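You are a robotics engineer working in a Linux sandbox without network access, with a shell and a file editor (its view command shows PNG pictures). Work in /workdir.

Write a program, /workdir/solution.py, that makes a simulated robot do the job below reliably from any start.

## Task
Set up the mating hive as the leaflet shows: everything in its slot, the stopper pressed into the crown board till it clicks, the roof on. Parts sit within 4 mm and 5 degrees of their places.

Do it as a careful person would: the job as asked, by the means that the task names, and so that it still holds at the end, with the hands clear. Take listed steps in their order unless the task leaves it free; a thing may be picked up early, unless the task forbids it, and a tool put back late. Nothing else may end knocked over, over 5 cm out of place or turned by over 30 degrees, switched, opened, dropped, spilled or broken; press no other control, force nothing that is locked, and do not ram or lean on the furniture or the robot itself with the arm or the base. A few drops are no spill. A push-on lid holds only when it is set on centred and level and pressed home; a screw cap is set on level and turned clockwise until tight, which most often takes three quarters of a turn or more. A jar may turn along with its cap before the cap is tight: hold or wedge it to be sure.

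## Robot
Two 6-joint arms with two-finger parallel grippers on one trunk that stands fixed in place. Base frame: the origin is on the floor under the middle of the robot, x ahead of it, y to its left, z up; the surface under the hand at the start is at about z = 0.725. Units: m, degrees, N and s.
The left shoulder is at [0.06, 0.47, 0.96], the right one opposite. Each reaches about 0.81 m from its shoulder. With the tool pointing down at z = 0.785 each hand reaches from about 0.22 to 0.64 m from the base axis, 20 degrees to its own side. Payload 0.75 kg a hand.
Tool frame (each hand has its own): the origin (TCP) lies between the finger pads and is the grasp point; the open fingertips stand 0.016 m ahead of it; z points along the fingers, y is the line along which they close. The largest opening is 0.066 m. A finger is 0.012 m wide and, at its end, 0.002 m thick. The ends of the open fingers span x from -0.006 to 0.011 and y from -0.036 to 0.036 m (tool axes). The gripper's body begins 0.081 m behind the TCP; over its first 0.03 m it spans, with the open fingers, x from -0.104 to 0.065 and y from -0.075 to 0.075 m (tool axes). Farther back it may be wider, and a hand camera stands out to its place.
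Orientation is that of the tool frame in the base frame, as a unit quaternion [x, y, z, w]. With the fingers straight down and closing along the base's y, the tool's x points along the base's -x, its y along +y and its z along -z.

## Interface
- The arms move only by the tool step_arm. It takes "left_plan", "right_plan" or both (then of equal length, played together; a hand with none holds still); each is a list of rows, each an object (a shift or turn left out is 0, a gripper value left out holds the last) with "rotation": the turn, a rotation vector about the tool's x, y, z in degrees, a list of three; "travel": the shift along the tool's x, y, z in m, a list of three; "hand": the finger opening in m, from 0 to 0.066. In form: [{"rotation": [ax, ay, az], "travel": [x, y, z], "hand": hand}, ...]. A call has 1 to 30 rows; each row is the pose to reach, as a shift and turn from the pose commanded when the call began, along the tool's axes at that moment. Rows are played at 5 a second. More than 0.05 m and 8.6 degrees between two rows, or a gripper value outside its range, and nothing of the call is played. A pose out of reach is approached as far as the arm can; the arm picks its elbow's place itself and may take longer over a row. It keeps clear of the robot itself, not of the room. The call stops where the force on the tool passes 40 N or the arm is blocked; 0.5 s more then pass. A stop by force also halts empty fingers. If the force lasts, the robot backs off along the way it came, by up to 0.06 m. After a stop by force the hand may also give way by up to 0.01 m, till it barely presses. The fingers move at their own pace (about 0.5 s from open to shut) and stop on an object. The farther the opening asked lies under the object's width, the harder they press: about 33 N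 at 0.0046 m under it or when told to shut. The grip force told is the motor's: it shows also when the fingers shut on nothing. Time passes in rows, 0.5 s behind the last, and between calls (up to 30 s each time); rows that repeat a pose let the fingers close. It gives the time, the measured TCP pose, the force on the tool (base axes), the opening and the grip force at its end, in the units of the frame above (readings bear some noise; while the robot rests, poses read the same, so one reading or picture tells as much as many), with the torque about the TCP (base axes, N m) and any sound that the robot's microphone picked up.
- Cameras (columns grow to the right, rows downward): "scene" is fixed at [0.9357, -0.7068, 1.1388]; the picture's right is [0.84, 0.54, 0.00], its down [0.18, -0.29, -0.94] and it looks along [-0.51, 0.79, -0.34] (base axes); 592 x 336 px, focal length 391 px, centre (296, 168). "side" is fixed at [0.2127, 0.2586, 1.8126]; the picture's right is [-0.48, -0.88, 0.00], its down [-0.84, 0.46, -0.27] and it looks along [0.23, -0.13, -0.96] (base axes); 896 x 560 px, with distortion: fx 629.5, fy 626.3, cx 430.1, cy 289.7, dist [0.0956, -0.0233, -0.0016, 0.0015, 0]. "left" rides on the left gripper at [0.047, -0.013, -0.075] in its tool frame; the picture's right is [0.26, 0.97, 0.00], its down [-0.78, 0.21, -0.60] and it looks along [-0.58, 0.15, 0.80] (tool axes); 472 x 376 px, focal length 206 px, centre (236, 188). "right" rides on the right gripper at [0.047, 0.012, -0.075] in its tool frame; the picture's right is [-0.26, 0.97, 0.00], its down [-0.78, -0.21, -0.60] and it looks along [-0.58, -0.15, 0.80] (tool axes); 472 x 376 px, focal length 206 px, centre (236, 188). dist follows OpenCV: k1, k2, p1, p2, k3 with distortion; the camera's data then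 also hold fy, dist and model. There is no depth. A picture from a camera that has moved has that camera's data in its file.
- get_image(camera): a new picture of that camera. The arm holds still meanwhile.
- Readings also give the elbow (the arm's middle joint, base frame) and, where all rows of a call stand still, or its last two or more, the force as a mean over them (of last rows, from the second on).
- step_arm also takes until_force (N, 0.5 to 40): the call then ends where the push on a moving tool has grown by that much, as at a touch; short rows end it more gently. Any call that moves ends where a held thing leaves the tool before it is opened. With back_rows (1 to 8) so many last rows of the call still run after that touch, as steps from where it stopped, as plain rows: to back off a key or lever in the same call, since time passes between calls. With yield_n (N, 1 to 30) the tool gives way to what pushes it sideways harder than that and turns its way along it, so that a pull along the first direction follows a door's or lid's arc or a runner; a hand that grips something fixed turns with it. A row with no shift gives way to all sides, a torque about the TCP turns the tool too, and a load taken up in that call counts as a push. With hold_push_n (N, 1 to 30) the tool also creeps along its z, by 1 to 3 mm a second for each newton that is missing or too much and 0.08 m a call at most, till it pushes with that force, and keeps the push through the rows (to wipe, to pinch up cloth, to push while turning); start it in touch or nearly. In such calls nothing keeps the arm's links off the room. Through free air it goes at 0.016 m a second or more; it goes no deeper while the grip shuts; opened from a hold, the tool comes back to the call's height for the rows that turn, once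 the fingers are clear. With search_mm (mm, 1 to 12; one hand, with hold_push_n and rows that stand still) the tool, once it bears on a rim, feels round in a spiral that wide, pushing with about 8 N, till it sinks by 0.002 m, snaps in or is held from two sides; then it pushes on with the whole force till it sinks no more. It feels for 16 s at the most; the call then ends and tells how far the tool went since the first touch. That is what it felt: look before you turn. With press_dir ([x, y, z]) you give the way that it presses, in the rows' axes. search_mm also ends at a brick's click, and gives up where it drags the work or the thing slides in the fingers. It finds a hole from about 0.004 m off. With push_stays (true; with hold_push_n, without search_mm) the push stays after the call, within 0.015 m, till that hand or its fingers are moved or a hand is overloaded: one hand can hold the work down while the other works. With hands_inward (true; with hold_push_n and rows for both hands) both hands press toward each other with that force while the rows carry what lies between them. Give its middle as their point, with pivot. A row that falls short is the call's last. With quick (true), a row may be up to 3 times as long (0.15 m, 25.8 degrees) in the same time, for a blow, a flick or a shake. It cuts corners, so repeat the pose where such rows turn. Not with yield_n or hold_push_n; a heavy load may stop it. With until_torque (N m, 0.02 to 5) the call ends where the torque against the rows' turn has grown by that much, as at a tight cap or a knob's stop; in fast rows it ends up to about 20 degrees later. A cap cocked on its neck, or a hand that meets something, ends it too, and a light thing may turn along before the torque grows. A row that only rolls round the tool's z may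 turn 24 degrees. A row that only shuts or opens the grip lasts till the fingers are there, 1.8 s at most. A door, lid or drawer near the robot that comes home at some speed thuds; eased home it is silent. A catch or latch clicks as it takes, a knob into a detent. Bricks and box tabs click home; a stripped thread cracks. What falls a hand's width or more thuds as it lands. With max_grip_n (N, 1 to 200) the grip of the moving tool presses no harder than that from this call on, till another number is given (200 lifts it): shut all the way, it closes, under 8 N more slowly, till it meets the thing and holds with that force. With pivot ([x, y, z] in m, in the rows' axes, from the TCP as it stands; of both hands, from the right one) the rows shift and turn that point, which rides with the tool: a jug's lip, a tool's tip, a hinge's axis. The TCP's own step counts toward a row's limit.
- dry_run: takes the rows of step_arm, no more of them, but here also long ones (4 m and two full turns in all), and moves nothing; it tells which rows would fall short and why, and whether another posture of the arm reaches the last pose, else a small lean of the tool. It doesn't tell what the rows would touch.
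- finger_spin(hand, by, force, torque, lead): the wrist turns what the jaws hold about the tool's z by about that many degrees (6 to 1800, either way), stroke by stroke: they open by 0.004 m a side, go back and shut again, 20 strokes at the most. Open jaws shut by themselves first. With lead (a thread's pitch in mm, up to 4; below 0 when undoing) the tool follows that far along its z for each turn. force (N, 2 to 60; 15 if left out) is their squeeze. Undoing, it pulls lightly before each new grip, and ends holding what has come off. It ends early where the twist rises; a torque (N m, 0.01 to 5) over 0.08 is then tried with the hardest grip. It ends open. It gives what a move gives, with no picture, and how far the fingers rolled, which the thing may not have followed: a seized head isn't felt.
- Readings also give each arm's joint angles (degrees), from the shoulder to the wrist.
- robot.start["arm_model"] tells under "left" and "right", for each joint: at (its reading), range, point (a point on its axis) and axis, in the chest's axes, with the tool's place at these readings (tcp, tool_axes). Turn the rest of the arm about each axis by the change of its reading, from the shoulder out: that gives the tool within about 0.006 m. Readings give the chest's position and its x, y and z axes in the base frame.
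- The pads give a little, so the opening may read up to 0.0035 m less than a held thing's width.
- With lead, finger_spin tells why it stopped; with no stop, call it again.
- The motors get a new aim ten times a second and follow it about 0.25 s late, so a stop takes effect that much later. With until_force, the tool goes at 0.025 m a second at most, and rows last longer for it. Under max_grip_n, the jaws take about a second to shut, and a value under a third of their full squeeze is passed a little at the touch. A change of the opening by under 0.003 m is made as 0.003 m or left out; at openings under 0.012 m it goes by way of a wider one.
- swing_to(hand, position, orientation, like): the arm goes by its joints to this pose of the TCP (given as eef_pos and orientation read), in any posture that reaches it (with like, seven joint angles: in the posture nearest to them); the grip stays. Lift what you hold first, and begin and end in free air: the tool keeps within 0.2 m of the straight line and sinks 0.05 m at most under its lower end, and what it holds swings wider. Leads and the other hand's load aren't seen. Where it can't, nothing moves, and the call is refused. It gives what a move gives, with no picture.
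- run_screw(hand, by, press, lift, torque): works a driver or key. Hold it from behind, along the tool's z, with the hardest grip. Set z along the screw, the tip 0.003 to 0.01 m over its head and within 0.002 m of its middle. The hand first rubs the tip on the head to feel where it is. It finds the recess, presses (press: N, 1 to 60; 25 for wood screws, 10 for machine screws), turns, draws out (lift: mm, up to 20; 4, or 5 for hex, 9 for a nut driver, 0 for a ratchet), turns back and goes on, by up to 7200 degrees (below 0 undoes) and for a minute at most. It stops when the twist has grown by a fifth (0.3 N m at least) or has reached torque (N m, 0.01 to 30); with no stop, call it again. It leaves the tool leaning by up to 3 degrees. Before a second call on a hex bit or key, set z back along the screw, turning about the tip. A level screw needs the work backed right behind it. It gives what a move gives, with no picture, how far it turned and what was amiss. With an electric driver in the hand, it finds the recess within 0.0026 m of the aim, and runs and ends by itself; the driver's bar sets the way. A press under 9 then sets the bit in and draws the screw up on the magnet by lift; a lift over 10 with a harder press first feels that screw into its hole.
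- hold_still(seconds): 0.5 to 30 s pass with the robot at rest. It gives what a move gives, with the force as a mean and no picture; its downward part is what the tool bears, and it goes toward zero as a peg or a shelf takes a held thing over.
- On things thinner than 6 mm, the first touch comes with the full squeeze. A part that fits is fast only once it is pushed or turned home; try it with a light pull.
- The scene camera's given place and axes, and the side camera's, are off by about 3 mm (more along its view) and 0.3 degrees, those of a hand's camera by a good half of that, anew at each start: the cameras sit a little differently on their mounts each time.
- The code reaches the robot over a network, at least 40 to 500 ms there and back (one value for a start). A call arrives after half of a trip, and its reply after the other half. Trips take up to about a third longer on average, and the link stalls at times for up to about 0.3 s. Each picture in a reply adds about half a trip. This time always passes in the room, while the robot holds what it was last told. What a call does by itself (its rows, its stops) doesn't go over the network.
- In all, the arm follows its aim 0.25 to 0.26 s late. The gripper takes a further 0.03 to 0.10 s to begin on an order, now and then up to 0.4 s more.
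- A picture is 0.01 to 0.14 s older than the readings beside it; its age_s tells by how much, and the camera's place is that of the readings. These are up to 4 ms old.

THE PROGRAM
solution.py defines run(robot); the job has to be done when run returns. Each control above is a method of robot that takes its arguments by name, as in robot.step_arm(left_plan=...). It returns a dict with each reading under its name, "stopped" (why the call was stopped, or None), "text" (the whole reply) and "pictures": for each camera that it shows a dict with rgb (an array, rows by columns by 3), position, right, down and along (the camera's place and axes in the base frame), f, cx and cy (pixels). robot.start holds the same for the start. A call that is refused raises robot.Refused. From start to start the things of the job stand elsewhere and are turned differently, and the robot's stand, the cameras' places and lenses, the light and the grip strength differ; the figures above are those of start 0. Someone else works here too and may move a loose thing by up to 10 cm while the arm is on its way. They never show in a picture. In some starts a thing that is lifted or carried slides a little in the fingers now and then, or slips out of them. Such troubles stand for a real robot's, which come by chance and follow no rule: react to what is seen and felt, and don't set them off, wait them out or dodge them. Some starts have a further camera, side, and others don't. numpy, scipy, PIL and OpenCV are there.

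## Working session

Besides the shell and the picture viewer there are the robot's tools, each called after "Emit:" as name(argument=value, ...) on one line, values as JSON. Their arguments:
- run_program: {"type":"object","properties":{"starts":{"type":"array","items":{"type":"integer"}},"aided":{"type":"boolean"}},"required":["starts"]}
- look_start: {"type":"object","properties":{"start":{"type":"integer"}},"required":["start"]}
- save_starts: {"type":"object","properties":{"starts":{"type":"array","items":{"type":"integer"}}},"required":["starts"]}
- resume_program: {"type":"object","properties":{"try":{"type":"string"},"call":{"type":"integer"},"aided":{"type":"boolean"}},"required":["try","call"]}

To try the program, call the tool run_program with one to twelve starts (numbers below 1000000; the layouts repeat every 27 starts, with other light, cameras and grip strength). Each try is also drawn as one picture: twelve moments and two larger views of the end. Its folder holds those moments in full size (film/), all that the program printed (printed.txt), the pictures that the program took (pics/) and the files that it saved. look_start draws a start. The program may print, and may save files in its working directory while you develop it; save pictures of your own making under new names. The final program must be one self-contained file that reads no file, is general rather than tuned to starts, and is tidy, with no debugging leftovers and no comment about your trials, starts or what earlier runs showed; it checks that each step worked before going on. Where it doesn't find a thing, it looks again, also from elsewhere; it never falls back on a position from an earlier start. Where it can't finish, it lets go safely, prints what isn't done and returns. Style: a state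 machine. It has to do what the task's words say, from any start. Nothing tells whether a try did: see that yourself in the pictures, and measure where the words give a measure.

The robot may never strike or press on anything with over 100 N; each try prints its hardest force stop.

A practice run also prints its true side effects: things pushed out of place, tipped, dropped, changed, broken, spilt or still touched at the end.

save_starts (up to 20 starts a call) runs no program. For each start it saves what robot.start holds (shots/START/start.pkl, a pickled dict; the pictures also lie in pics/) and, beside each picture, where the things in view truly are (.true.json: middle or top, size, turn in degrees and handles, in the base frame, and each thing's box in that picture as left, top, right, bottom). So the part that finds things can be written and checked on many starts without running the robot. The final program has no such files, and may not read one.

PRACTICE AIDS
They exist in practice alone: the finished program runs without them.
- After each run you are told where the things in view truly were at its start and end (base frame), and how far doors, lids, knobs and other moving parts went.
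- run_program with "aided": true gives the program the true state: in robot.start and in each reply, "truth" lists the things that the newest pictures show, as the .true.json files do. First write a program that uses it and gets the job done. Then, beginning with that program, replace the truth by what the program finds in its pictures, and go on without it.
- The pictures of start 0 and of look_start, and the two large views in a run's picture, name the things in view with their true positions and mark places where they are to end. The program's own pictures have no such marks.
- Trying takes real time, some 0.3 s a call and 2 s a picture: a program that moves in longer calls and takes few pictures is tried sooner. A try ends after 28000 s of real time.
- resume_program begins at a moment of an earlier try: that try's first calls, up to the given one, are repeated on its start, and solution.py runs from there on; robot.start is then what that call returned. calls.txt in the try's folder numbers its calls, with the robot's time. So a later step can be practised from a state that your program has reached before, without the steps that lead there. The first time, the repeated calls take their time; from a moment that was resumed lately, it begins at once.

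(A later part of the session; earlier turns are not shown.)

```bash
cd /workdir/runs/054_start1025; sed -n 185,318p log.txt | cut -c1-200
```

```text
 477  1042s match lr board 0.58/272 hive 0.55/427 | off [-0.5 -0.2 -0. ] [ 0.1 -0.1 -0.3]  0.7s board[ 4. -1.  0.] y+0 t0/0 hive[ 3. -1.  0.] y-1 t0/0
Taking the stopper
 477  1042s take right stopper tilt 0 q [  8.  24. 125.   0.  31. -72.] w 26.0
 479  1049s match r holder 0.61/280 holder 0.63/102 stoppe 0.50/34  0.4s holder[ 5. -1.  0.] y-1 t0/0 holder[3. 0. 0.] y-0 t0/0
 482  1055s match r stoppe 0.57/53  0.1s stoppe[ 4. -2.  0.] y-84 t0/0
 484  1060s    lower True [-1.  -0.4 -0.8] miss 1.2 F [-3.4, -0.8, 1.6]
 485  1062s    width 25.0
 488  1066s match r stoppe 0.70/38  0.1s stoppe[ 3. -1.  0.] y-83 t3/1
 493  1079s match rl stoppe 0.35/45 hive 0.54/413 board 0.55/294 | off [ 0.7 -0.7 35.8] [-0.5 -0.2 -0.2]  0.8s stoppe[ 6. -1.  1.] y-83 t1/3 hive[ 6. -1.  0.] y-0 t0/0
 495  1086s    lower True [0.5 0.1 0.2] miss 0.5 F [-0.1, 0.7, 1.2]
 497  1086s match rl hive 0.56/343 board 0.58/246  0.6s hive[ 6. -0.  0.] y-0 t0/0 board[ 6. -1.  0.] y+0 t0/0
 498  1089s    lower True [0.1 0.2 0.8] miss 0.4 F [0.8, 0.9, 2.5]
 500  1089s match rl hive 0.57/320 board 0.62/231  0.6s hive[ 6. -0.  0.] y-0 t0/0 board[ 6. -1.  0.] y+0 t0/0
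   [503] heard: snap
 512  1112s match rl stoppe 0.43/28 hive 0.53/459 board 0.57/269 | off [ 0.9  0.8 -4.5] [ 0.2 -0.5  0. ]  0.8s stoppe[ 5. -1. -4.] y-83 t1/0 hive[ 6. -0.  0.] y-0 t0/0
Taking the hive roof
 512  1112s take left hive roof tilt 0 q [ -32.   18.  125.    0.   37. -124.] w 20.0
 514  1131s match l roof 0.71/204  0.2s roof[ 9. -0. -0.] y-1 t0/0
 517  1136s match l roof 0.75/176  0.1s roof[ 9. -1. -0.] y-0 t0/0
 522  1146s    lower True [-0.  -0.4  0.4] miss 0.6 F [-1.4, 0.4, -2.8]
 523  1148s    width 19.6
 526  1153s match l roof 0.68/119  0.1s roof[ 8. -0. -1.] y-0 t0/0
Laying it where it is easier to take
 536  1178s match l roof 0.68/258  0.2s roof[ 8. -1. -0.] y-0 t0/0
Taking the hive roof
 536  1178s take left hive roof tilt 0 q [ -30.   24.  114.    0.   42. -144.] w 20.0
 538  1194s match l roof 0.70/260  0.2s roof[ 8. -1. -0.] y+0 t0/0
 541  1200s match l roof 0.77/184  0.1s roof[ 8. -1. -0.] y+0 t0/0
 544  1206s    lower True [-0.7  0.6 -0.2] miss 1.0 F [-0.3, 0.5, 1.1]
 545  1208s    width 19.6
 548  1212s match l roof 0.72/132  0.1s roof[ 7. -2. -1.] y+0 t0/0
Laying it where it is easier to take
 560  1249s match l roof 0.71/259  0.2s roof[ 7. -3. -0.] y+0 t0/0
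Taking the hive roof
 560  1249s take left hive roof tilt 0 q [-31.  35.  93.   0.  52. 140.] w 20.0
 562  1263s match l roof 0.72/205  0.1s roof[ 7. -3. -0.] y+0 t0/0
 565  1268s match l roof 0.75/175  0.1s roof[ 7. -3. -0.] y+0 t0/0
 568  1275s    lower True [ 0.1 -0.4  0.6] miss 0.5 F [0.8, -0.6, 1.5]
 569  1277s    width 19.6
 572  1281s match l roof 0.64/119  0.1s roof[ 6. -3. -1.] y+0 t0/0
Laying it where it is easier to take
 582  1307s match l roof 0.72/209  0.1s roof[ 7. -2. -0.] y+0 t0/0
Taking the hive roof
 582  1307s take left hive roof tilt 0 q [-31.  33.  96.   0.  51.  59.] w 20.0
 584  1318s match l roof 0.70/216  0.1s roof[ 7. -2. -0.] y+0 t0/0
 587  1323s match l roof 0.72/177  0.1s roof[ 7. -2. -0.] y+0 t0/0
 589  1329s    lower True [-0.6  0.1  0.9] miss 0.7 F [0.3, 0.3, 2.5]
 590  1330s    width 19.6
 593  1335s match l roof 0.64/118  0.1s roof[ 7. -3. -1.] y+0 t0/0
Laying it where it is easier to take
 603  1362s match l roof 0.70/200  0.2s roof[ 6. -1. -0.] y-0 t0/0
Taking the hive roof
 603  1362s take left hive roof tilt 0 q [-36.  30. 103.   0.  48. 145.] w 20.0
 605  1377s match l roof 0.71/223  0.1s roof[ 7. -1. -0.] y-0 t0/0
 608  1382s match l roof 0.70/179  0.1s roof[ 7. -2. -0.] y-0 t0/0
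 612  1391s    lower True [ 0.6 -0.7  0.3] miss 1.0 F [0.3, -0.1, 1.5]
 613  1393s    width 19.6
 616  1397s match l roof 0.72/118  0.1s roof[ 6. -2. -1.] y+1 t0/0
Laying it where it is easier to take
 626  1421s match l roof 0.74/198  0.2s roof[ 7. -2. -0.] y-0 t0/0
Taking the hive roof
 626  1421s take left hive roof tilt 0 q [-33.  29. 105.   0.  47. 141.] w 20.0
 628  1437s match l roof 0.66/257  0.1s roof[ 7. -2. -0.] y-0 t0/0
 631  1442s match l roof 0.72/176  0.2s roof[ 7. -3. -0.] y-0 t0/0
 635  1450s    lower True [ 0.3 -0.2  0.5] miss 0.5 F [1.5, -1.3, -3.9]
 636  1452s    width 19.6
 639  1457s match l roof 0.68/119  0.1s roof[ 7. -2. -1.] y+0 t0/0
Laying it where it is easier to take
 650  1490s match l roof 0.80/199  0.2s roof[ 9. -3. -0.] y-0 t0/0
Taking the hive roof
 650  1490s take left hive roof tilt 0 q [-26.  27. 107.   0.  46. -80.] w 20.0
 652  1505s match l roof 0.76/213  0.2s roof[ 9. -3. -0.] y-0 t0/0
 655  1510s match l roof 0.79/174  0.1s roof[ 9. -3. -0.] y-0 t0/0
 658  1517s    lower True [-0.1  0.6 -0.5] miss 0.7 F [0.1, 0.1, 1.6]
 659  1519s    width 19.6
 662  1523s match l roof 0.76/120  0.1s roof[ 9. -2. -1.] y+0 t0/0
Laying it where it is easier to take
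 672  1556s match l roof 0.77/349  0.2s roof[ 6. -3. -0.] y-1 t0/0
Taking the hive roof
 672  1556s take left hive roof tilt 0 q [-22.  38.  87.   0.  55.  45.] w 20.0
 674  1564s match l roof 0.73/257  0.1s roof[ 6. -3. -0.] y-1 t0/0
 677  1569s match l roof 0.73/224  0.1s roof[ 6. -3. -0.] y-1 t0/0
 680  1576s    lower True [-0.8 -0.4  0.7] miss 1.0 F [0.6, -1.2, 0.8]
 681  1578s    width 19.6
 684  1582s match l roof 0.65/120  0.1s roof[ 7. -3. -0.] y-1 t0/0
Laying it where it is easier to take
 695  1618s match l roof 0.74/244  0.1s roof[ 7. -2. -0.] y+0 t0/0
Taking the hive roof
 695  1618s take left hive roof tilt 0 q [-27.  34.  94.   0.  52. -65.] w 20.0
 698  1628s match l roof 0.77/257  0.1s roof[ 7. -2. -0.] y+0 t0/0
 701  1633s match l roof 0.81/188  0.2s roof[ 7. -3. -0.] y+0 t0/0
 705  1641s    lower True [-1.   0.4  0.1] miss 1.1 F [0.1, -1.1, 1.5]
 706  1643s    width 19.6
 709  1647s match l roof 0.75/120  0.1s roof[ 8. -3. -1.] y+0 t0/0
Laying it where it is easier to take
 719  1675s match l roof 0.60/375  0.2s roof[ 9. -2. -0.] y-0 t0/0
Taking the hive roof
 719  1675s take left hive roof tilt 0 q [-20.  25. 111.   0.  44.  -9.] w 20.0
 721  1680s match l roof 0.68/256  0.2s roof[ 9. -2. -0.] y-0 t0/0
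 724  1685s match l roof 0.77/224  0.2s roof[ 9. -2. -0.] y-0 t0/0
 726  1691s    lower True [-0.4  0.2 -1.1] miss 0.6 F [0.5, 0.0, 2.5]
 727  1692s    width 19.6
 730  1697s match l roof 0.76/117  0.1s roof[ 8. -2. -1.] y-1 t0/0
Laying it where it is easier to take
 742  1729s match l roof 0.72/258  0.2s roof[ 7. -2. -0.] y+0 t0/0
Taking the hive roof
 742  1729s take left hive roof tilt 0 q [-29.  39.  86.   0.  56. 131.] w 20.0
 744  1732s match l roof 0.70/257  0.2s roof[ 7. -2. -0.] y+0 t0/0
 747  1737s match l roof 0.00/226 LOST ['hive roof'] 0.1s roof[-10.  55.  -0.] y-11 t0/0
Trouble: not where it was: hive roof
 750  1742s match l hive 0.62/65 leafle 0.72/36  0.2s hive[ 7. -1.  0.] y-0 t0/0
 753  1753s match l hive 0.63/74 leafle 0.75/29  0.2s hive[ 6. -1.  0.] y-0 t0/0
 753  1753s spot hive roof 2 True 0.74/478 [0.5  0.18 0.76] 3.1s roof[ 7. -1. -0.] y+0 t0/0
Taking the hive roof
 753  1753s take left hive roof tilt 0 q [-34.  46.  71.   0.  63. 115.] w 20.0
 755  1760s match l roof 0.71/213  0.1s roof[ 7. -1. -1.] y+0 t0/0 slide[ 7. -1.  0.] y-0 t0/3
 758  1765s match l roof 0.76/175  0.2s roof[ 7. -1. -1.] y+0 t0/0
 765  1779s    lower True [-0.9  0.3 -0.2] miss 1.0 F [-4.9, 3.4, 0.8]
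 766  1781s    width 19.6
 769  1785s match l roof 0.70/120  0.1s roof[ 7. -1. -1.] y+0 t0/0
Laying it where it is easier to take
 781  1822s match l roof 0.78/199  0.1s roof[ 8. -1. -0.] y+0 t0/0
Taking the hive roof
 781  1822s take left hive roof tilt 0 q [ -28.   34.   94.    0.   52. -153.] w 20.0
 783  1825s match l roof 0.72/258  0.2s roof[ 8. -1. -0.] y+0 t0/0
 786  1830s match l roof 0.77/178  0.1s roof[ 8. -1. -0.] y-0 t0/0
 789  1837s    lower True [-0.   0.2 -0.2] miss 0.3 F [5.3, -2.7, -2.5]
 790  1838s    width 19.6
   [791] stopped in row 6 (left hand): the held thing left the tool; the commanded pose is now the measured one
Trouble: the left arm was stopped (stopped in row 6 (left hand): the held thing left the tool; the commanded pose is now the measured one)
Not done: hive roof
   [798] stopped in row 6 (left hand): the force on the tool passed its limit at 42 N (the readings are from after the stop); the commanded pose is now the measured one
Trouble: the left arm was stopped (stopped in row 6 (left hand): the force on the tool passed its limit at 42 N (the readings are from after the stop); the commanded pose is now the measured one)
 798  1860s END placed ['slide', 'exclud', 'feeder', 'fr1', 'fr2', 'fr3', 'fr4', 'board', 'stoppe'] real 1458s
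```

```bash
cd /workdir/dev; wc -l src/*; cat src/h_job.py
```

```text
   259 src/a_geometry.py
   176 src/b_things.py
   321 src/c_vision.py
   195 src/d_search.py
   228 src/e_arm.py
   175 src/f_parts.py
   435 src/g_plan.py
   601 src/h_job.py
  2390 total


# ------------------------------------------------------------------ the job

# Tool poses for looking the table over with the left hand: x, y, z, turn and tilt.
SURVEY = [(0.44, 0.2, 1.06, -20, 0), (0.32, 0.17, 1.06, -65, 0), (0.29, 0.27, 1.07, 15, 0),
          (0.36, 0.42, 1.06, -80, 0), (0.54, 0.42, 1.05, -100, 12)]
SECOND_SURVEY = [(0.36, 0.08, 1.0, -120, 0), (0.58, 0.2, 1.04, -45, -15), (0.5, 0.48, 1.0, 20, 0), (0.3, 0.5, 1.0, 60, 0)]
PATIENCE = 50


class Job:
    """The state machine. Each state is a method that returns the next state."""

    def __init__(self, robot):
        self.robot, self.belief, self.rng = robot, Belief(), np.random.default_rng(0)
        self.arms = [Arm(side, robot, self.belief, self.call) for side in ("left", "right")]
        self.hive, self.parts = make_hive(), make_parts()
        self.slide, excluder, feeder, *frames, self.crown, self.stopper, self.roof = self.parts
        self.rack = Thing("frame holder", RACK, HALF_TURN)
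        for part, x in zip((*frames, excluder), (*RACK_SLOTS, RACK_END_SLOT)):
            part.parent, part.T = self.rack, shift(x, 0, 12)
        self.large = [self.hive, self.roof, Thing("leaflet", LEAFLET, rests=(rx(-28),)), self.rack, self.crown, feeder]
        self.holder = Thing("slide holder", HOLDER, (EYE, rz(90)))
        self.things = [*self.large, self.holder, self.slide, self.stopper, excluder, *frames]
        for thing in self.things:
            self.belief.reset(thing, thing.doubt())
        self.planner = Planner(self.arms, self.hive, self.things, self.rng)
        self.part = self.arm = self.plan = self.drag = self.passing = self.goal = self.eyes = self.fit = None
        self.stations, self.jams, self.refusals = 0, 0, Counter()

    def run(self):
        state, steps = self.survey, Counter()
        while state:
            steps[self.part] += 1
            patient = steps[self.part] < PATIENCE
            try:
                state = state() if patient else self.finish()
            except (Trouble, self.robot.Refused, ValueError) as trouble:
                print("Trouble:", trouble)
                state = self.recover if patient else None

    def call(self, name, **arguments):
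        reply = getattr(self.robot, name)(**arguments)
        if name != "get_image":
            for arm in self.arms:
                arm.sense(reply)
        for sound in re.findall("snap|click|pop", str(reply.get("heard"))) if self.part is self.stopper else ():
            self.stopper.placed = sound != "pop"
        return reply

    # -------------------------------------------------------------- seeing

    def known(self):
        return [t for t in self.things if t.known]

    def family(self, thing):
        return [t for t in self.things if t.rides_on(thing)]

    def forget(self, things):
        for thing in things:
            for member in self.family(thing):
                member.known = False

    def photo(self, arm):
        return arm.picture(self.planner.other(arm))

    def match(self, pictures, things):
        """Refines the belief by the pictures. Returns those things that don't show where they should."""
        before, results = self.belief.save(), []
        for size, penalty in ((0, 0), (3, 2.5)):
            for thing in things:
                self.belief.loosen(thing, thing.doubt(size))
            for arm in self.arms:
                self.belief.loosen(arm, np.eye(6) * math.radians(0.1 * size))
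            fit = Fit(self.belief, pictures, things, self.known(), tries=2)
            results.append((fit.merit - penalty, fit, self.belief.save()))
            self.belief.restore(before)
        _, self.fit, after = max(results, key=lambda result: result[0])
        lost = [t for t in things if self.fit.due[t] > 12 and self.fit.share[t] < t.least_share()]
        rest = [t for t in things if not any(t.rides_on(other) for other in lost)]
        if not lost:
            self.belief.restore(after)
            self.fit.keep()
            return []
        lost = [t for t in lost if self.fit.due[t] > 60 or any(p.shows(p.project(t.centre()), 15) for p in pictures)]
        return lost + (self.match(pictures, rest) if rest else [])

    def observe(self, arms, things):
        """Looks at the things with the arms' cameras; they have to be about where they are thought to be."""
        lost = self.match([self.photo(arm) for arm in arms], things)
        self.forget(lost)
        if lost:
            raise Trouble("not where it was: " + ", ".join(t.name for t in lost))

    def glance(self, arm):
        """Takes a picture, and checks by it whatever stands on the table."""
        picture, things = self.photo(arm), [t for t in self.known() if t.parent in (None, self.rack)]
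        if things:
            self.forget(self.match([picture], things))
        return picture

    def spot(self, thing, pictures, guessing=False):
        """Searches the pictures for a thing, together with what rides on it. Guessing, it keeps a likely place if it finds none."""
        family = self.family(thing)
        others = [t for t in self.known() if t not in family]
        hull = outermost(np.vstack([apply(inv(thing.world) @ t.world, t.shape.hull) for t in family]))
        if thing.tumbles and len(pictures) > 1:
            hunt = Rummage(pictures, thing.shape, others, self.planner.ground, self.rng)
            guesses = hunt.best(thing.rests, count=3) + hunt.best(thing.rests, True, 2) + (hunt.fallen(thing.world) if thing.seen else [])
        else:
            hunt = Hunt(pictures, hull, set().union(*(t.shape.materials for t in family)), others, self.rng)
            guesses = hunt.best(thing.rests[:1])
        guesses += [thing.world] * thing.seen
        if len(pictures) == 1:
            guesses = [T for T in guesses if np.linalg.norm((T - pictures[0].camera.world)[:2, 3]) < 0.33]
        before, results = self.belief.save(), []
        for guess, T in product(guesses, thing.turns if thing.tumbles or thing not in self.parts else [EYE]):
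            thing.parent, thing.T = None, guess @ T
            self.belief.reset(thing, thing.doubt(6 if len(pictures) == 1 else 4))
            views = sorted(pictures, key=lambda p: -p.shows(p.project(apply(thing.T, hull))).mean()
                           / np.linalg.norm(p.camera.world[:3, 3] - thing.centre()))[:3]
            fit = Fit(self.belief, views, family, others + family, tries=1, reach=12)
            due = sum(fit.due.values())
            least_due, least_share = 60 if len(pictures) == 1 else 25, max(0.55 - 0.05 * len(pictures), 0.33)
            share, fill = sum(fit.share[t] * fit.due[t] for t in family) / (due + 1), hunt.fill(thing.T)
            if due > least_due and share > least_share and fill > (0.7 if len(pictures) == 1 else 0.55):
                results.append((fit.merit, fit, self.belief.save()))
            self.belief.restore(before)
        if results:
            _, self.fit, after = max(results, key=lambda result: result[0])
            self.belief.restore(after)
            self.fit.keep()
            thing.T = at_rest(thing, others) if thing.tumbles else thing.T
            for member in family:
                member.known = member.seen = True
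                if member.parent is self.rack and self.fit.due[member] > 60 and self.fit.share[member] < SEEN:
                    member.parent, member.T, member.known = None, member.world, False
        elif guesses and guessing and not thing.known:
            likeliest = guesses[hunt.score(np.array(guesses)).argmax()]
            if hunt.fill(likeliest) > 0.45:
                thing.parent, thing.T, thing.seen = None, likeliest, True
        return bool(results)

    def look_round(self, views):
        """Looks from each view with each empty hand, and finds what is not known yet."""
        pictures = []
        for arm in self.arms:
            if arm.load:
                continue
            arm.open()
            for x, y, z, turned, tilt in views:
                if self.go(arm, pose((x, y * arm.mirror, z)) @ rz(turned * arm.mirror) @ ry(tilt) @ DOWN, must=False):
                    pictures.append(self.glance(arm))
                    for thing in self.large:
                        if not thing.known:
                            self.spot(thing, pictures[-1:])
            self.park(arm)
        for thing in sorted(self.things, key=lambda t: t.tumbles):
            if is_sought(thing) or thing is self.hive and not self.stations:
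                self.spot(thing, pictures, guessing=thing is not self.holder)

    def look_for(self, thing):
        """Looks from several sides at the place where a thing was last."""
        focus, pictures = thing.centre(), []
        below = cast(self.known(), focus + Z, unit(CORNERS * (0.035, 0.035, 0.4) - Z))[0].min()
        focus[2] = np.clip(focus[2] + 1.02 - below, TABLE + 0.04, max(focus[2], TABLE + 0.04))
        for _ in range(5):
            arm, tool = self.planner.fresh_view(focus, pictures)
            if arm is None:
                break
            arm.open()
            self.make_way(arm, [tool])
            if self.go(arm, tool, must=False):
                pictures.append(self.glance(arm))
                for lost in (*sorted(self.things, key=lambda t: t.tumbles), self.holder) if len(pictures) > 1 else ():
                    if is_sought(lost) and (self.is_near(lost, thing) or not lost.seen):
                        self.spot(lost, pictures)
                if thing.known:
                    return
                thing.tumbles |= len(pictures) > 1 and thing in self.parts and self.planner.ground is not FIELD
        thing.known = thing.placed = thing.placed or thing not in (self.hive, *self.parts)

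    def look_closer(self):
        for thing in self.things:
            if is_sought(thing) and thing.seen:
                self.look_for(thing)

    # -------------------------------------------------------------- moving

    def go(self, arm, T, must=True):
        """Takes the tool to a pose through free air."""
        other, goal = self.planner.other(arm), joints_for(arm.shoulder, T)
        chain = self.planner.route(arm, goal) if leeway(arm.shoulder, T) > -2 else None
        if chain is None and leeway(arm.shoulder, T) > -2 and np.abs(other.q - other.home).max() > 8 and not other.load:
            self.park(other)
            chain = self.planner.route(arm, goal)
        if chain is None and must:
            raise Trouble(f"no free way for the {arm.name} arm")
        if chain is not None:
            self.planner.blocked.append(T[:3, 3])
            arm.travel(chain)
            self.planner.blocked.pop()
        return chain is not None

    def slip_to(self, arm, T):
        """Takes the tool to a nearby pose along a straight line, if that is free."""
        poses = arm.T @ step_poses(np.linspace(0, 1, 10)[:, None] * step_between(arm.T, T))
        gaps = arm.hand().gaps(poses, self.planner.room(arm) + self.planner.other(arm).boxes(), 0.008)
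        free = arm.miss(T) < 0.12 and angle_between(arm.T, T) < 20 and gaps.min() >= max(gaps[-1] - MM, 2 * MM)
        if free:
            arm.glide(T, pace=0.016)
        return free

    def park(self, arm):
        chain = self.planner.route(arm, arm.home) if np.abs(arm.q - arm.home).max() > 8 else None
        if chain:
            arm.travel(chain)

    def make_way(self, arm, tools):
        """Parks the other arm if it stands near any of the poses that this tool will take."""
        other = self.planner.other(arm)
        busy = [arm.boxes(q) for q in joints_for(arm.shoulder, np.array(tools))]
        if other.boxes().gaps(EYE, sum(busy[1:], busy[0]), 0.07)[0] < 0.06:
            self.park(other)

    def rise(self, arm):
        """Lifts the tool till it is well clear of everything: straight up, or as nearly so as the arm reaches."""
        inward, ways = unit((arm.shoulder - arm.T[:3, 3]) * (1, 1, 0)), []
        for slope in (0, 0.15, 0.3, 0.6):
            poses = np.array([pose((Z + slope * inward) * h * MM) @ arm.T for h in range(0, 150, 10)])
            ways.append(poses[np.cumprod(leeway(arm.shoulder, poses) > min(2, leeway(arm.shoulder, arm.T) - 1)) > 0])
        poses = max(ways, key=lambda way: min(len(way), 9))
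        gaps = arm.hand().gaps(poses, self.planner.room(arm), 0.033)
        k = (gaps == 0.033).argmax() if gaps.max() == 0.033 else (gaps + np.arange(len(gaps)) * 0.002).argmax()
        if k > 2:
            arm.glide(poses[2], pace=0.006)
        if k:
            arm.glide(poses[k])

    def lower(self, arm, T, points, within=1.2 * MM):
        """Moves the tool to a pose by short steps. False if something holds it up."""
        start, step = arm.T, step_between(arm.T, T)
        count = int(np.linalg.norm(step[:3]) / 0.022) + 1
        for k in range(count):
            goal, bias = start @ step_pose(step * (k + 1) / count), arm.bias.copy()
            for _ in range(3):
                arm.glide(goal, pace=0.008)
                short = (arm.T - goal)[:3, 3] @ unit((start - T)[:3, 3])
                if arm.miss(goal, points) < (within if k == count - 1 else max(within, 2 * MM)) and short < 2 * MM:
                    break
            if short > 2.4 * MM:
                arm.bias = bias
                return False
        return True

    # -------------------------------------------------------------- taking and letting go

    def close_in(self, arm, thing, grip):
        """Brings the fingers, by sight, to their place at a thing."""
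        def tool(back=0):
            return thing.world @ grip.T @ shift(z=-back)

        giver = thing.parent if isinstance(thing.parent, Arm) else None
        eyes, near = [arm, giver] if giver else [arm], [t for t in (thing, thing.parent) if t in self.things]
        if not giver:
            self.make_way(arm, [tool(), tool(120), shift(z=RISE) @ tool()])
        arm.open()
        for back in (120, 85):
            if gripper(WIDE).gaps(tool(back), self.planner.room(), 0.03)[0] > 0.02 and self.go(arm, tool(back), must=False):
                self.observe(eyes, near if giver else [t for t in self.known() if t in near or self.is_near(t, thing)])
                break
        arm.grip(grip.opening)
        if not self.slip_to(arm, tool(BACK_OFF)) and not self.go(arm, tool(BACK_OFF), must=False):
            self.go(arm, tool(2 * BACK_OFF))
        for _ in range(3):
            self.observe(eyes, near)
            off = arm.miss(tool(BACK_OFF))
            arm.settle(tool(BACK_OFF), 1.5 * MM)
            if off < 4 * MM:
                break
        if not self.lower(arm, tool(), FINGERTIPS):
            arm.glide(tool(BACK_OFF))
            raise Trouble(f"the fingers met something on their way to the {thing.name}")

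    def take(self, arm, thing, grip):
        """Grips a thing; the other hand lets it go if it held it."""
        giver = thing.parent if isinstance(thing.parent, Arm) else None
        self.close_in(arm, thing, grip)
        arm.grip(0)
        if not max(0.3 * grip.width, grip.width - 0.012) < arm.width < grip.width + 0.006:
            arm.grip(grip.opening)
            arm.glide(arm.T @ shift(z=-BACK_OFF))
            self.forget([thing])
            raise Trouble(f"the {thing.name} is not between the fingers")
        if giver:
            giver.load = None
            giver.grip(WIDE)
            giver.glide(giver.T @ shift(z=-2 * BACK_OFF))
        thing.parent, thing.T, thing.tumbles = arm, inv(grip.T), thing is not self.hive
        arm.hold(thing, grip)
        self.belief.reset(thing, thing.at_pads(spread(1.5, 0.4, 1.5, 0.8, 2.5, 0.6) if grip.final else spread(2, 1, 2, 5, 5, 5)))

    @staticmethod
    def is_near(one, two):
        return np.linalg.norm(one.centre() - two.centre()) < 0.22

    def let_go(self, arm, parent):
        """Opens a little, backs out and rises. The thing then rides on the parent, or on the table."""
        thing = arm.load
        arm.mass = 0
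        arm.glide(arm.T, learn=0)
        thing.parent, thing.T = parent, inv(parent.world if parent else EYE) @ thing.world
        if parent is None:
            thing.T = laid_down(thing)
        arm.load = None
        arm.grip(min(arm.width + (RELEASE if parent else 3 * RELEASE), WIDE))
        self.belief.reset(thing, thing.doubt(1.5))
        arm.glide(arm.T @ shift(z=-BACK_OFF), pace=0.008)
        self.rise(arm)

    def put_down(self, arm):
        """Stands the held part on a free spot of the table or, failing that, lays it there as it hangs."""
        part = arm.load
        spot = self.planner.aside(arm, part, part.rests[0])
        if spot is None:
            spot = self.planner.aside(arm, part, pose(R=part.world[:3, :3]))
        if spot is None:
            raise Trouble(f"no place to lay the {part.name}")
        tool = spot @ inv(part.T)
        self.go(arm, shift(z=40) @ tool)
        arm.settle(shift(z=8) @ tool, 2 * MM)
        arm.glide(shift(z=-2) @ tool, pace=0.004, learn=0)
        self.let_go(arm, None)

    # -------------------------------------------------------------- the states

    def survey(self):
        for views in (SURVEY, SECOND_SURVEY):
            if not all(t.known for t in (self.things if self.planner.ground is FIELD else (self.hive, *self.parts))):
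                vague = [] if self.slide.known else [self.slide]
                self.look_round(views)
                self.forget(vague)
                self.look_closer()
        missing = [t.name for t in (self.hive, *self.parts) if not t.known]
        if missing:
            raise Trouble("not found: " + ", ".join(missing))
        self.planner.searching = False
        if self.planner.ground is FIELD:
            corners = np.vstack([apply(t.world, t.shape.hull)[:, :2] for t in self.known()])
            self.planner.ground = np.array([corners.min(0), corners.max(0)])
        return self.choose

    def choose(self):
        """Plans for the next part, and has the hive moved first where that helps."""
        left = [p for p in self.parts if not p.placed]
        if not left:
            return self.finish
        self.part = left[0]
        self.plan = self.planner.plan(self.part)
        if not self.stations or (self.plan.cost > 11 or is_cramped(self.hive.world)[0]) and self.stations < 8:
            self.stations += 1
            self.drag = self.planner.station(left)
            if self.drag:
                return self.station
        if isinstance(self.part.parent, Arm):
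            return self.decide
        if np.isinf(self.plan.cost):
            self.forget([self.part])
            self.refusals[self.part] += 1
            if self.part is self.slide and self.refusals[self.part] == 4:
                print("The entrance slide has to wait till there is room")
                self.parts.insert(self.parts.index(self.crown) - 1, self.parts.pop(0))
            raise Trouble(f"no way to take the {self.part.name}")
        return self.push if self.plan.push else self.pick

    def station(self):
        """Slides the hive by a wall to where the arms reach its slots."""
        (_, arm, grip, way), hive = self.drag, self.hive
        print("Sliding the hive within reach")
        self.make_way(arm, way[::4] @ grip.T)
        self.take(arm, hive, grip)
        for stretch in np.array_split(way, math.ceil(len(way) / 12)):
            arm.follow(joints_for(arm.shoulder, stretch @ grip.T))
            self.belief.loosen(hive, hive.doubt(2))
            self.observe([arm], [hive])
        self.let_go(arm, None)
        self.inspect(arm, [hive])
        return self.choose

    def inspect(self, arm, things):
        """Looks at things from a good viewpoint."""
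        arm.open()
        view = self.planner.viewpoint(arm, [(t.shape, t.world) for t in things], things[0].centre(),
                                      self.planner.room() + self.planner.other(arm).boxes())
        if view is not None:
            self.go(arm, view, must=False)
        self.observe([arm], things)

    def push(self):
        """Pushes the part along the table with the shut fingers; then it has to be found again."""
        arm, part, push = self.plan.arm, self.part, self.plan.push
        print("Pushing the", part.name, "to where it is easier to take")
        self.planner.shunned[push.heading] += 1
        self.planner.shunned[part] = max(self.planner.shunned[part], 0) + 1
        self.close_in(arm, part, Grip(inv(part.world) @ push.ready, 0, 0, 0, False))
        first, last = (T @ inv(push.ready) @ arm.T for T in (push.first, push.last))
        part.T, part.known, part.tumbles = last @ inv(first) @ part.T, False, True
        for T in (first, last):
            arm.glide(T, pace=0.005, learn=0, push=push.weight)
        arm.glide(shift(z=15) @ arm.T @ shift(z=-BACK_OFF), learn=0)
        return self.recover

    def pick(self):
        print("Taking the", self.part.name)
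        self.planner.tried.append(self.part.world @ self.plan.grip.T)
        self.planner.shunned[self.part] -= 2
        self.jams = 0
        self.take(self.plan.arm, self.part, self.plan.grip)
        self.rise(self.plan.arm)
        return self.decide

    def decide(self):
        """Chooses, by how the part lies in the fingers, between seating it, passing it on and laying it down."""
        part = self.part
        arm = self.arm = part.parent
        self.belief.loosen(part, part.doubt())
        self.observe([arm], [part])
        self.goal = self.planner.goal_for(arm, part, arm.width)
        if self.jams > 1 and part.stands:
            return self.set_aside
        if self.goal is not None:
            return self.seat
        arm.load_grip = Grip(inv(part.T), arm.width, min(arm.width + 0.012, WIDE), np.inf, True)
        part.grips.append(arm.load_grip)
        place = self.planner.place_costs(part, self.hive.world[None], self.planner.room(part, self.hive))[0].min(1)
        mine, theirs = place if arm is self.arms[0] else place[::-1]
        there_and_back = np.where([g.final or part.stands for g in part.grips], np.inf, mine.min())
        for costs in (theirs, there_and_back):
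            self.passing = self.planner.handover(arm, part, arm.load_grip, costs)
            if np.isfinite(self.passing[0]):
                return self.hand_over
        if not part.stands:
            raise Trouble(f"the place of the {part.name} is out of reach")
        return self.set_aside

    def hand_over(self):
        print("Passing it to the other hand")
        giver, (_, grip, meeting) = self.arm, self.passing
        self.make_way(giver, [meeting @ inv(self.part.T)])
        self.go(giver, meeting @ inv(self.part.T))
        self.take(self.planner.other(giver), self.part, grip)
        return self.decide

    def set_aside(self):
        print("Laying it where it is easier to take")
        self.put_down(self.arm)
        if self.jams > 1:
            self.forget([self.part])
            return self.recover
        self.inspect(self.arm, [self.part])
        return self.choose

    def watch(self, tools):
        """Sets the free hand where its camera sees the part go in. Returns the arms that look."""
        arm, part, other = self.arm, self.part, self.planner.other(self.arm)
        room = self.planner.room(part)
        for T in tools:
            room += arm.boxes(joints_for(arm.shoulder, T))
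        gate = self.hive.world @ part.stops[1] @ self.goal
        room += part.shape.solid.moved(gate) + part.shape.solid.moved(self.hive.world @ part.stops[0] @ self.goal)
        other.open()
        for more in (TRUNK, arm.boxes(), arm.boxes()):
            view = self.planner.viewpoint(other, [(part.shape, gate), (HIVE, self.hive.world)], apply(gate, part.shape.middle), room + more)
            if view is not None and (other.miss(view) < MM or self.go(other, view, must=False)):
                return [arm, other]
        self.park(other)
        return [arm]

    def site(self, part):
        """The hive's pose, shifted for the stopper by as much as the crown board is off its middle."""
        return self.hive.world @ pose(self.crown.T[:3, 3] * (1, 1, 0) * (part is self.stopper))

    def seat(self):
        """Lines the part up by sight at each stop, and lowers it to its goal."""
        arm, part, hive = self.arm, self.part, self.hive
        points = apply(part.T, part.shape.hull)

        def tool(stop):
            return self.site(part) @ stop @ self.goal @ inv(part.T)

        if (arm.T - hive.world)[1, 3] * arm.mirror < -0.05:
            self.go(arm, tool(part.stops[0]), must=False)
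        self.eyes = self.watch([tool(stop) for stop in (part.stops[0], part.stops[1], EYE)])
        self.go(arm, tool(part.stops[0]))
        k, hitches, looks = 0, 0, 0
        while True:
            self.belief.loosen(hive, hive.doubt(0.2))
            if part is self.stopper and k:
                self.observe(self.eyes, [hive, self.crown])
            else:
                self.belief.loosen(part, part.doubt(0.15 * len(self.eyes)))
                self.observe(self.eyes, [part, hive] + [self.crown] * (part is self.stopper))
            at, goal = inv(self.site(part)) @ part.world, part.stops[k] @ self.goal
            looks += 1
            if k > 1 and part.off(at, goal)[:, 2].max() > (part.proud if k == len(part.stops) - 1 else 2.4) * MM:
                hitches += 1
                if hitches > 5:
                    self.jams += 1
                    raise Trouble(f"the {part.name} does not go in")
                k, looks = 0 if part is self.stopper else k - 1, 0
                self.belief.loosen(part, part.doubt(0.5))
                arm.glide(tool(part.stops[k]), learn=0)
                arm.settle(tool(part.stops[k]), 0.7 * MM, points)
                continue
            if k == len(part.stops) - 1:
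                return self.leave
            off = np.abs(apply(at, part.shape.hull) - apply(goal, part.shape.hull))[:, :2].max()
            arm.settle(tool(part.stops[k]), (2.5 if k == 0 else 0.8) * MM, points)
            if off < (6 if k == 0 else 1.8) * MM or looks > 3:
                k, looks = k + 1, 0
                self.lower(arm, tool(part.stops[k]), points)

    def leave(self):
        """Lets the part go and sees that it stays in its place. The stopper is pushed home first."""
        arm, part = self.arm, self.part
        if part is self.stopper:
            self.push_home(arm.T)
            arm.grip(0.04)
        self.let_go(arm, self.hive)
        arm.open()
        self.observe(self.eyes, [part, self.hive] + [self.crown] * (part is self.stopper))
        off = part.off(inv(self.site(part)) @ part.world, part.stops[-1] @ self.goal)
        astray = np.abs(off.mean(0)[:2]) > (4 * MM, 4 * MM if part is self.slide else 9 * MM)
        if not part.placed and (astray.any() or off[:, 2].max() > 4.5 * MM):
            raise Trouble(f"the {part.name} is not in its place")
        if part is self.stopper and not part.placed:
            return self.press
        part.placed = True
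        if part is not self.crown:
            part.T = self.goal
        return self.choose

    def push_home(self, T):
        """Bears down on the stopper, harder and harder, till it clicks. Some push stays, so as not to draw it out again."""
        for push in (8, 14, 19, 23, 26):
            if not self.stopper.placed:
                self.arm.bear_down(T, push)
        self.arm.bear_down(self.arm.T, 9)

    def press(self):
        """Pushes on the stopper's top with both fingertips."""
        arm = self.arm
        home = pose(apply(self.site(self.stopper) @ self.goal, Z * STOPPER.high[2]), arm.T[:3, :3]) @ inv(TIP)
        arm.grip(0.013)
        arm.settle(shift(z=12) @ home, 1.5 * MM)
        arm.glide(shift(z=4) @ home, pace=0.004, learn=0)
        self.push_home(home)
        arm.glide(shift(z=BACK_OFF) @ home, learn=0)
        if not self.stopper.placed:
            raise Trouble("the stopper did not click")
        return self.choose

    def recover(self):
        """Gets the hands clear and finds again what is not where it was."""
        for arm in self.arms:
            if arm.has_lost_load():
                thing, arm.load, arm.mass = arm.load, None, 0
                thing.parent, thing.T, thing.known = None, thing.world, False
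            elif arm.load and not arm.load.known:
                self.belief.loosen(arm.load, arm.load.doubt(4))
                for member in self.family(arm.load):
                    member.known = True
        if self.hive.parent:
            self.let_go(self.hive.parent, None)
        for arm in self.arms:
            self.rise(arm)
        self.planner.searching = not all(t.known for t in self.things if t.seen)
        self.look_closer()
        return self.survey

    def finish(self):
        """Tells what is left, lays down what is held and gets the hands clear."""
        left = [part.name for part in self.parts if not part.placed]
        print("Not done: " + ", ".join(left) if left else "The hive is set up")
        for arm in self.arms:
            if arm.load is self.hive:
                self.let_go(arm, None)
            elif arm.load:
                self.put_down(arm)
            self.rise(arm)
            self.park(arm)


def is_sought(thing):
    """Whether a thing has to be searched for by itself, and not with what it rides on."""
    return not thing.known and (thing.parent is None or isinstance(thing.parent, Thing) and thing.parent.known)


def run(robot):
    Job(robot).run()
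```

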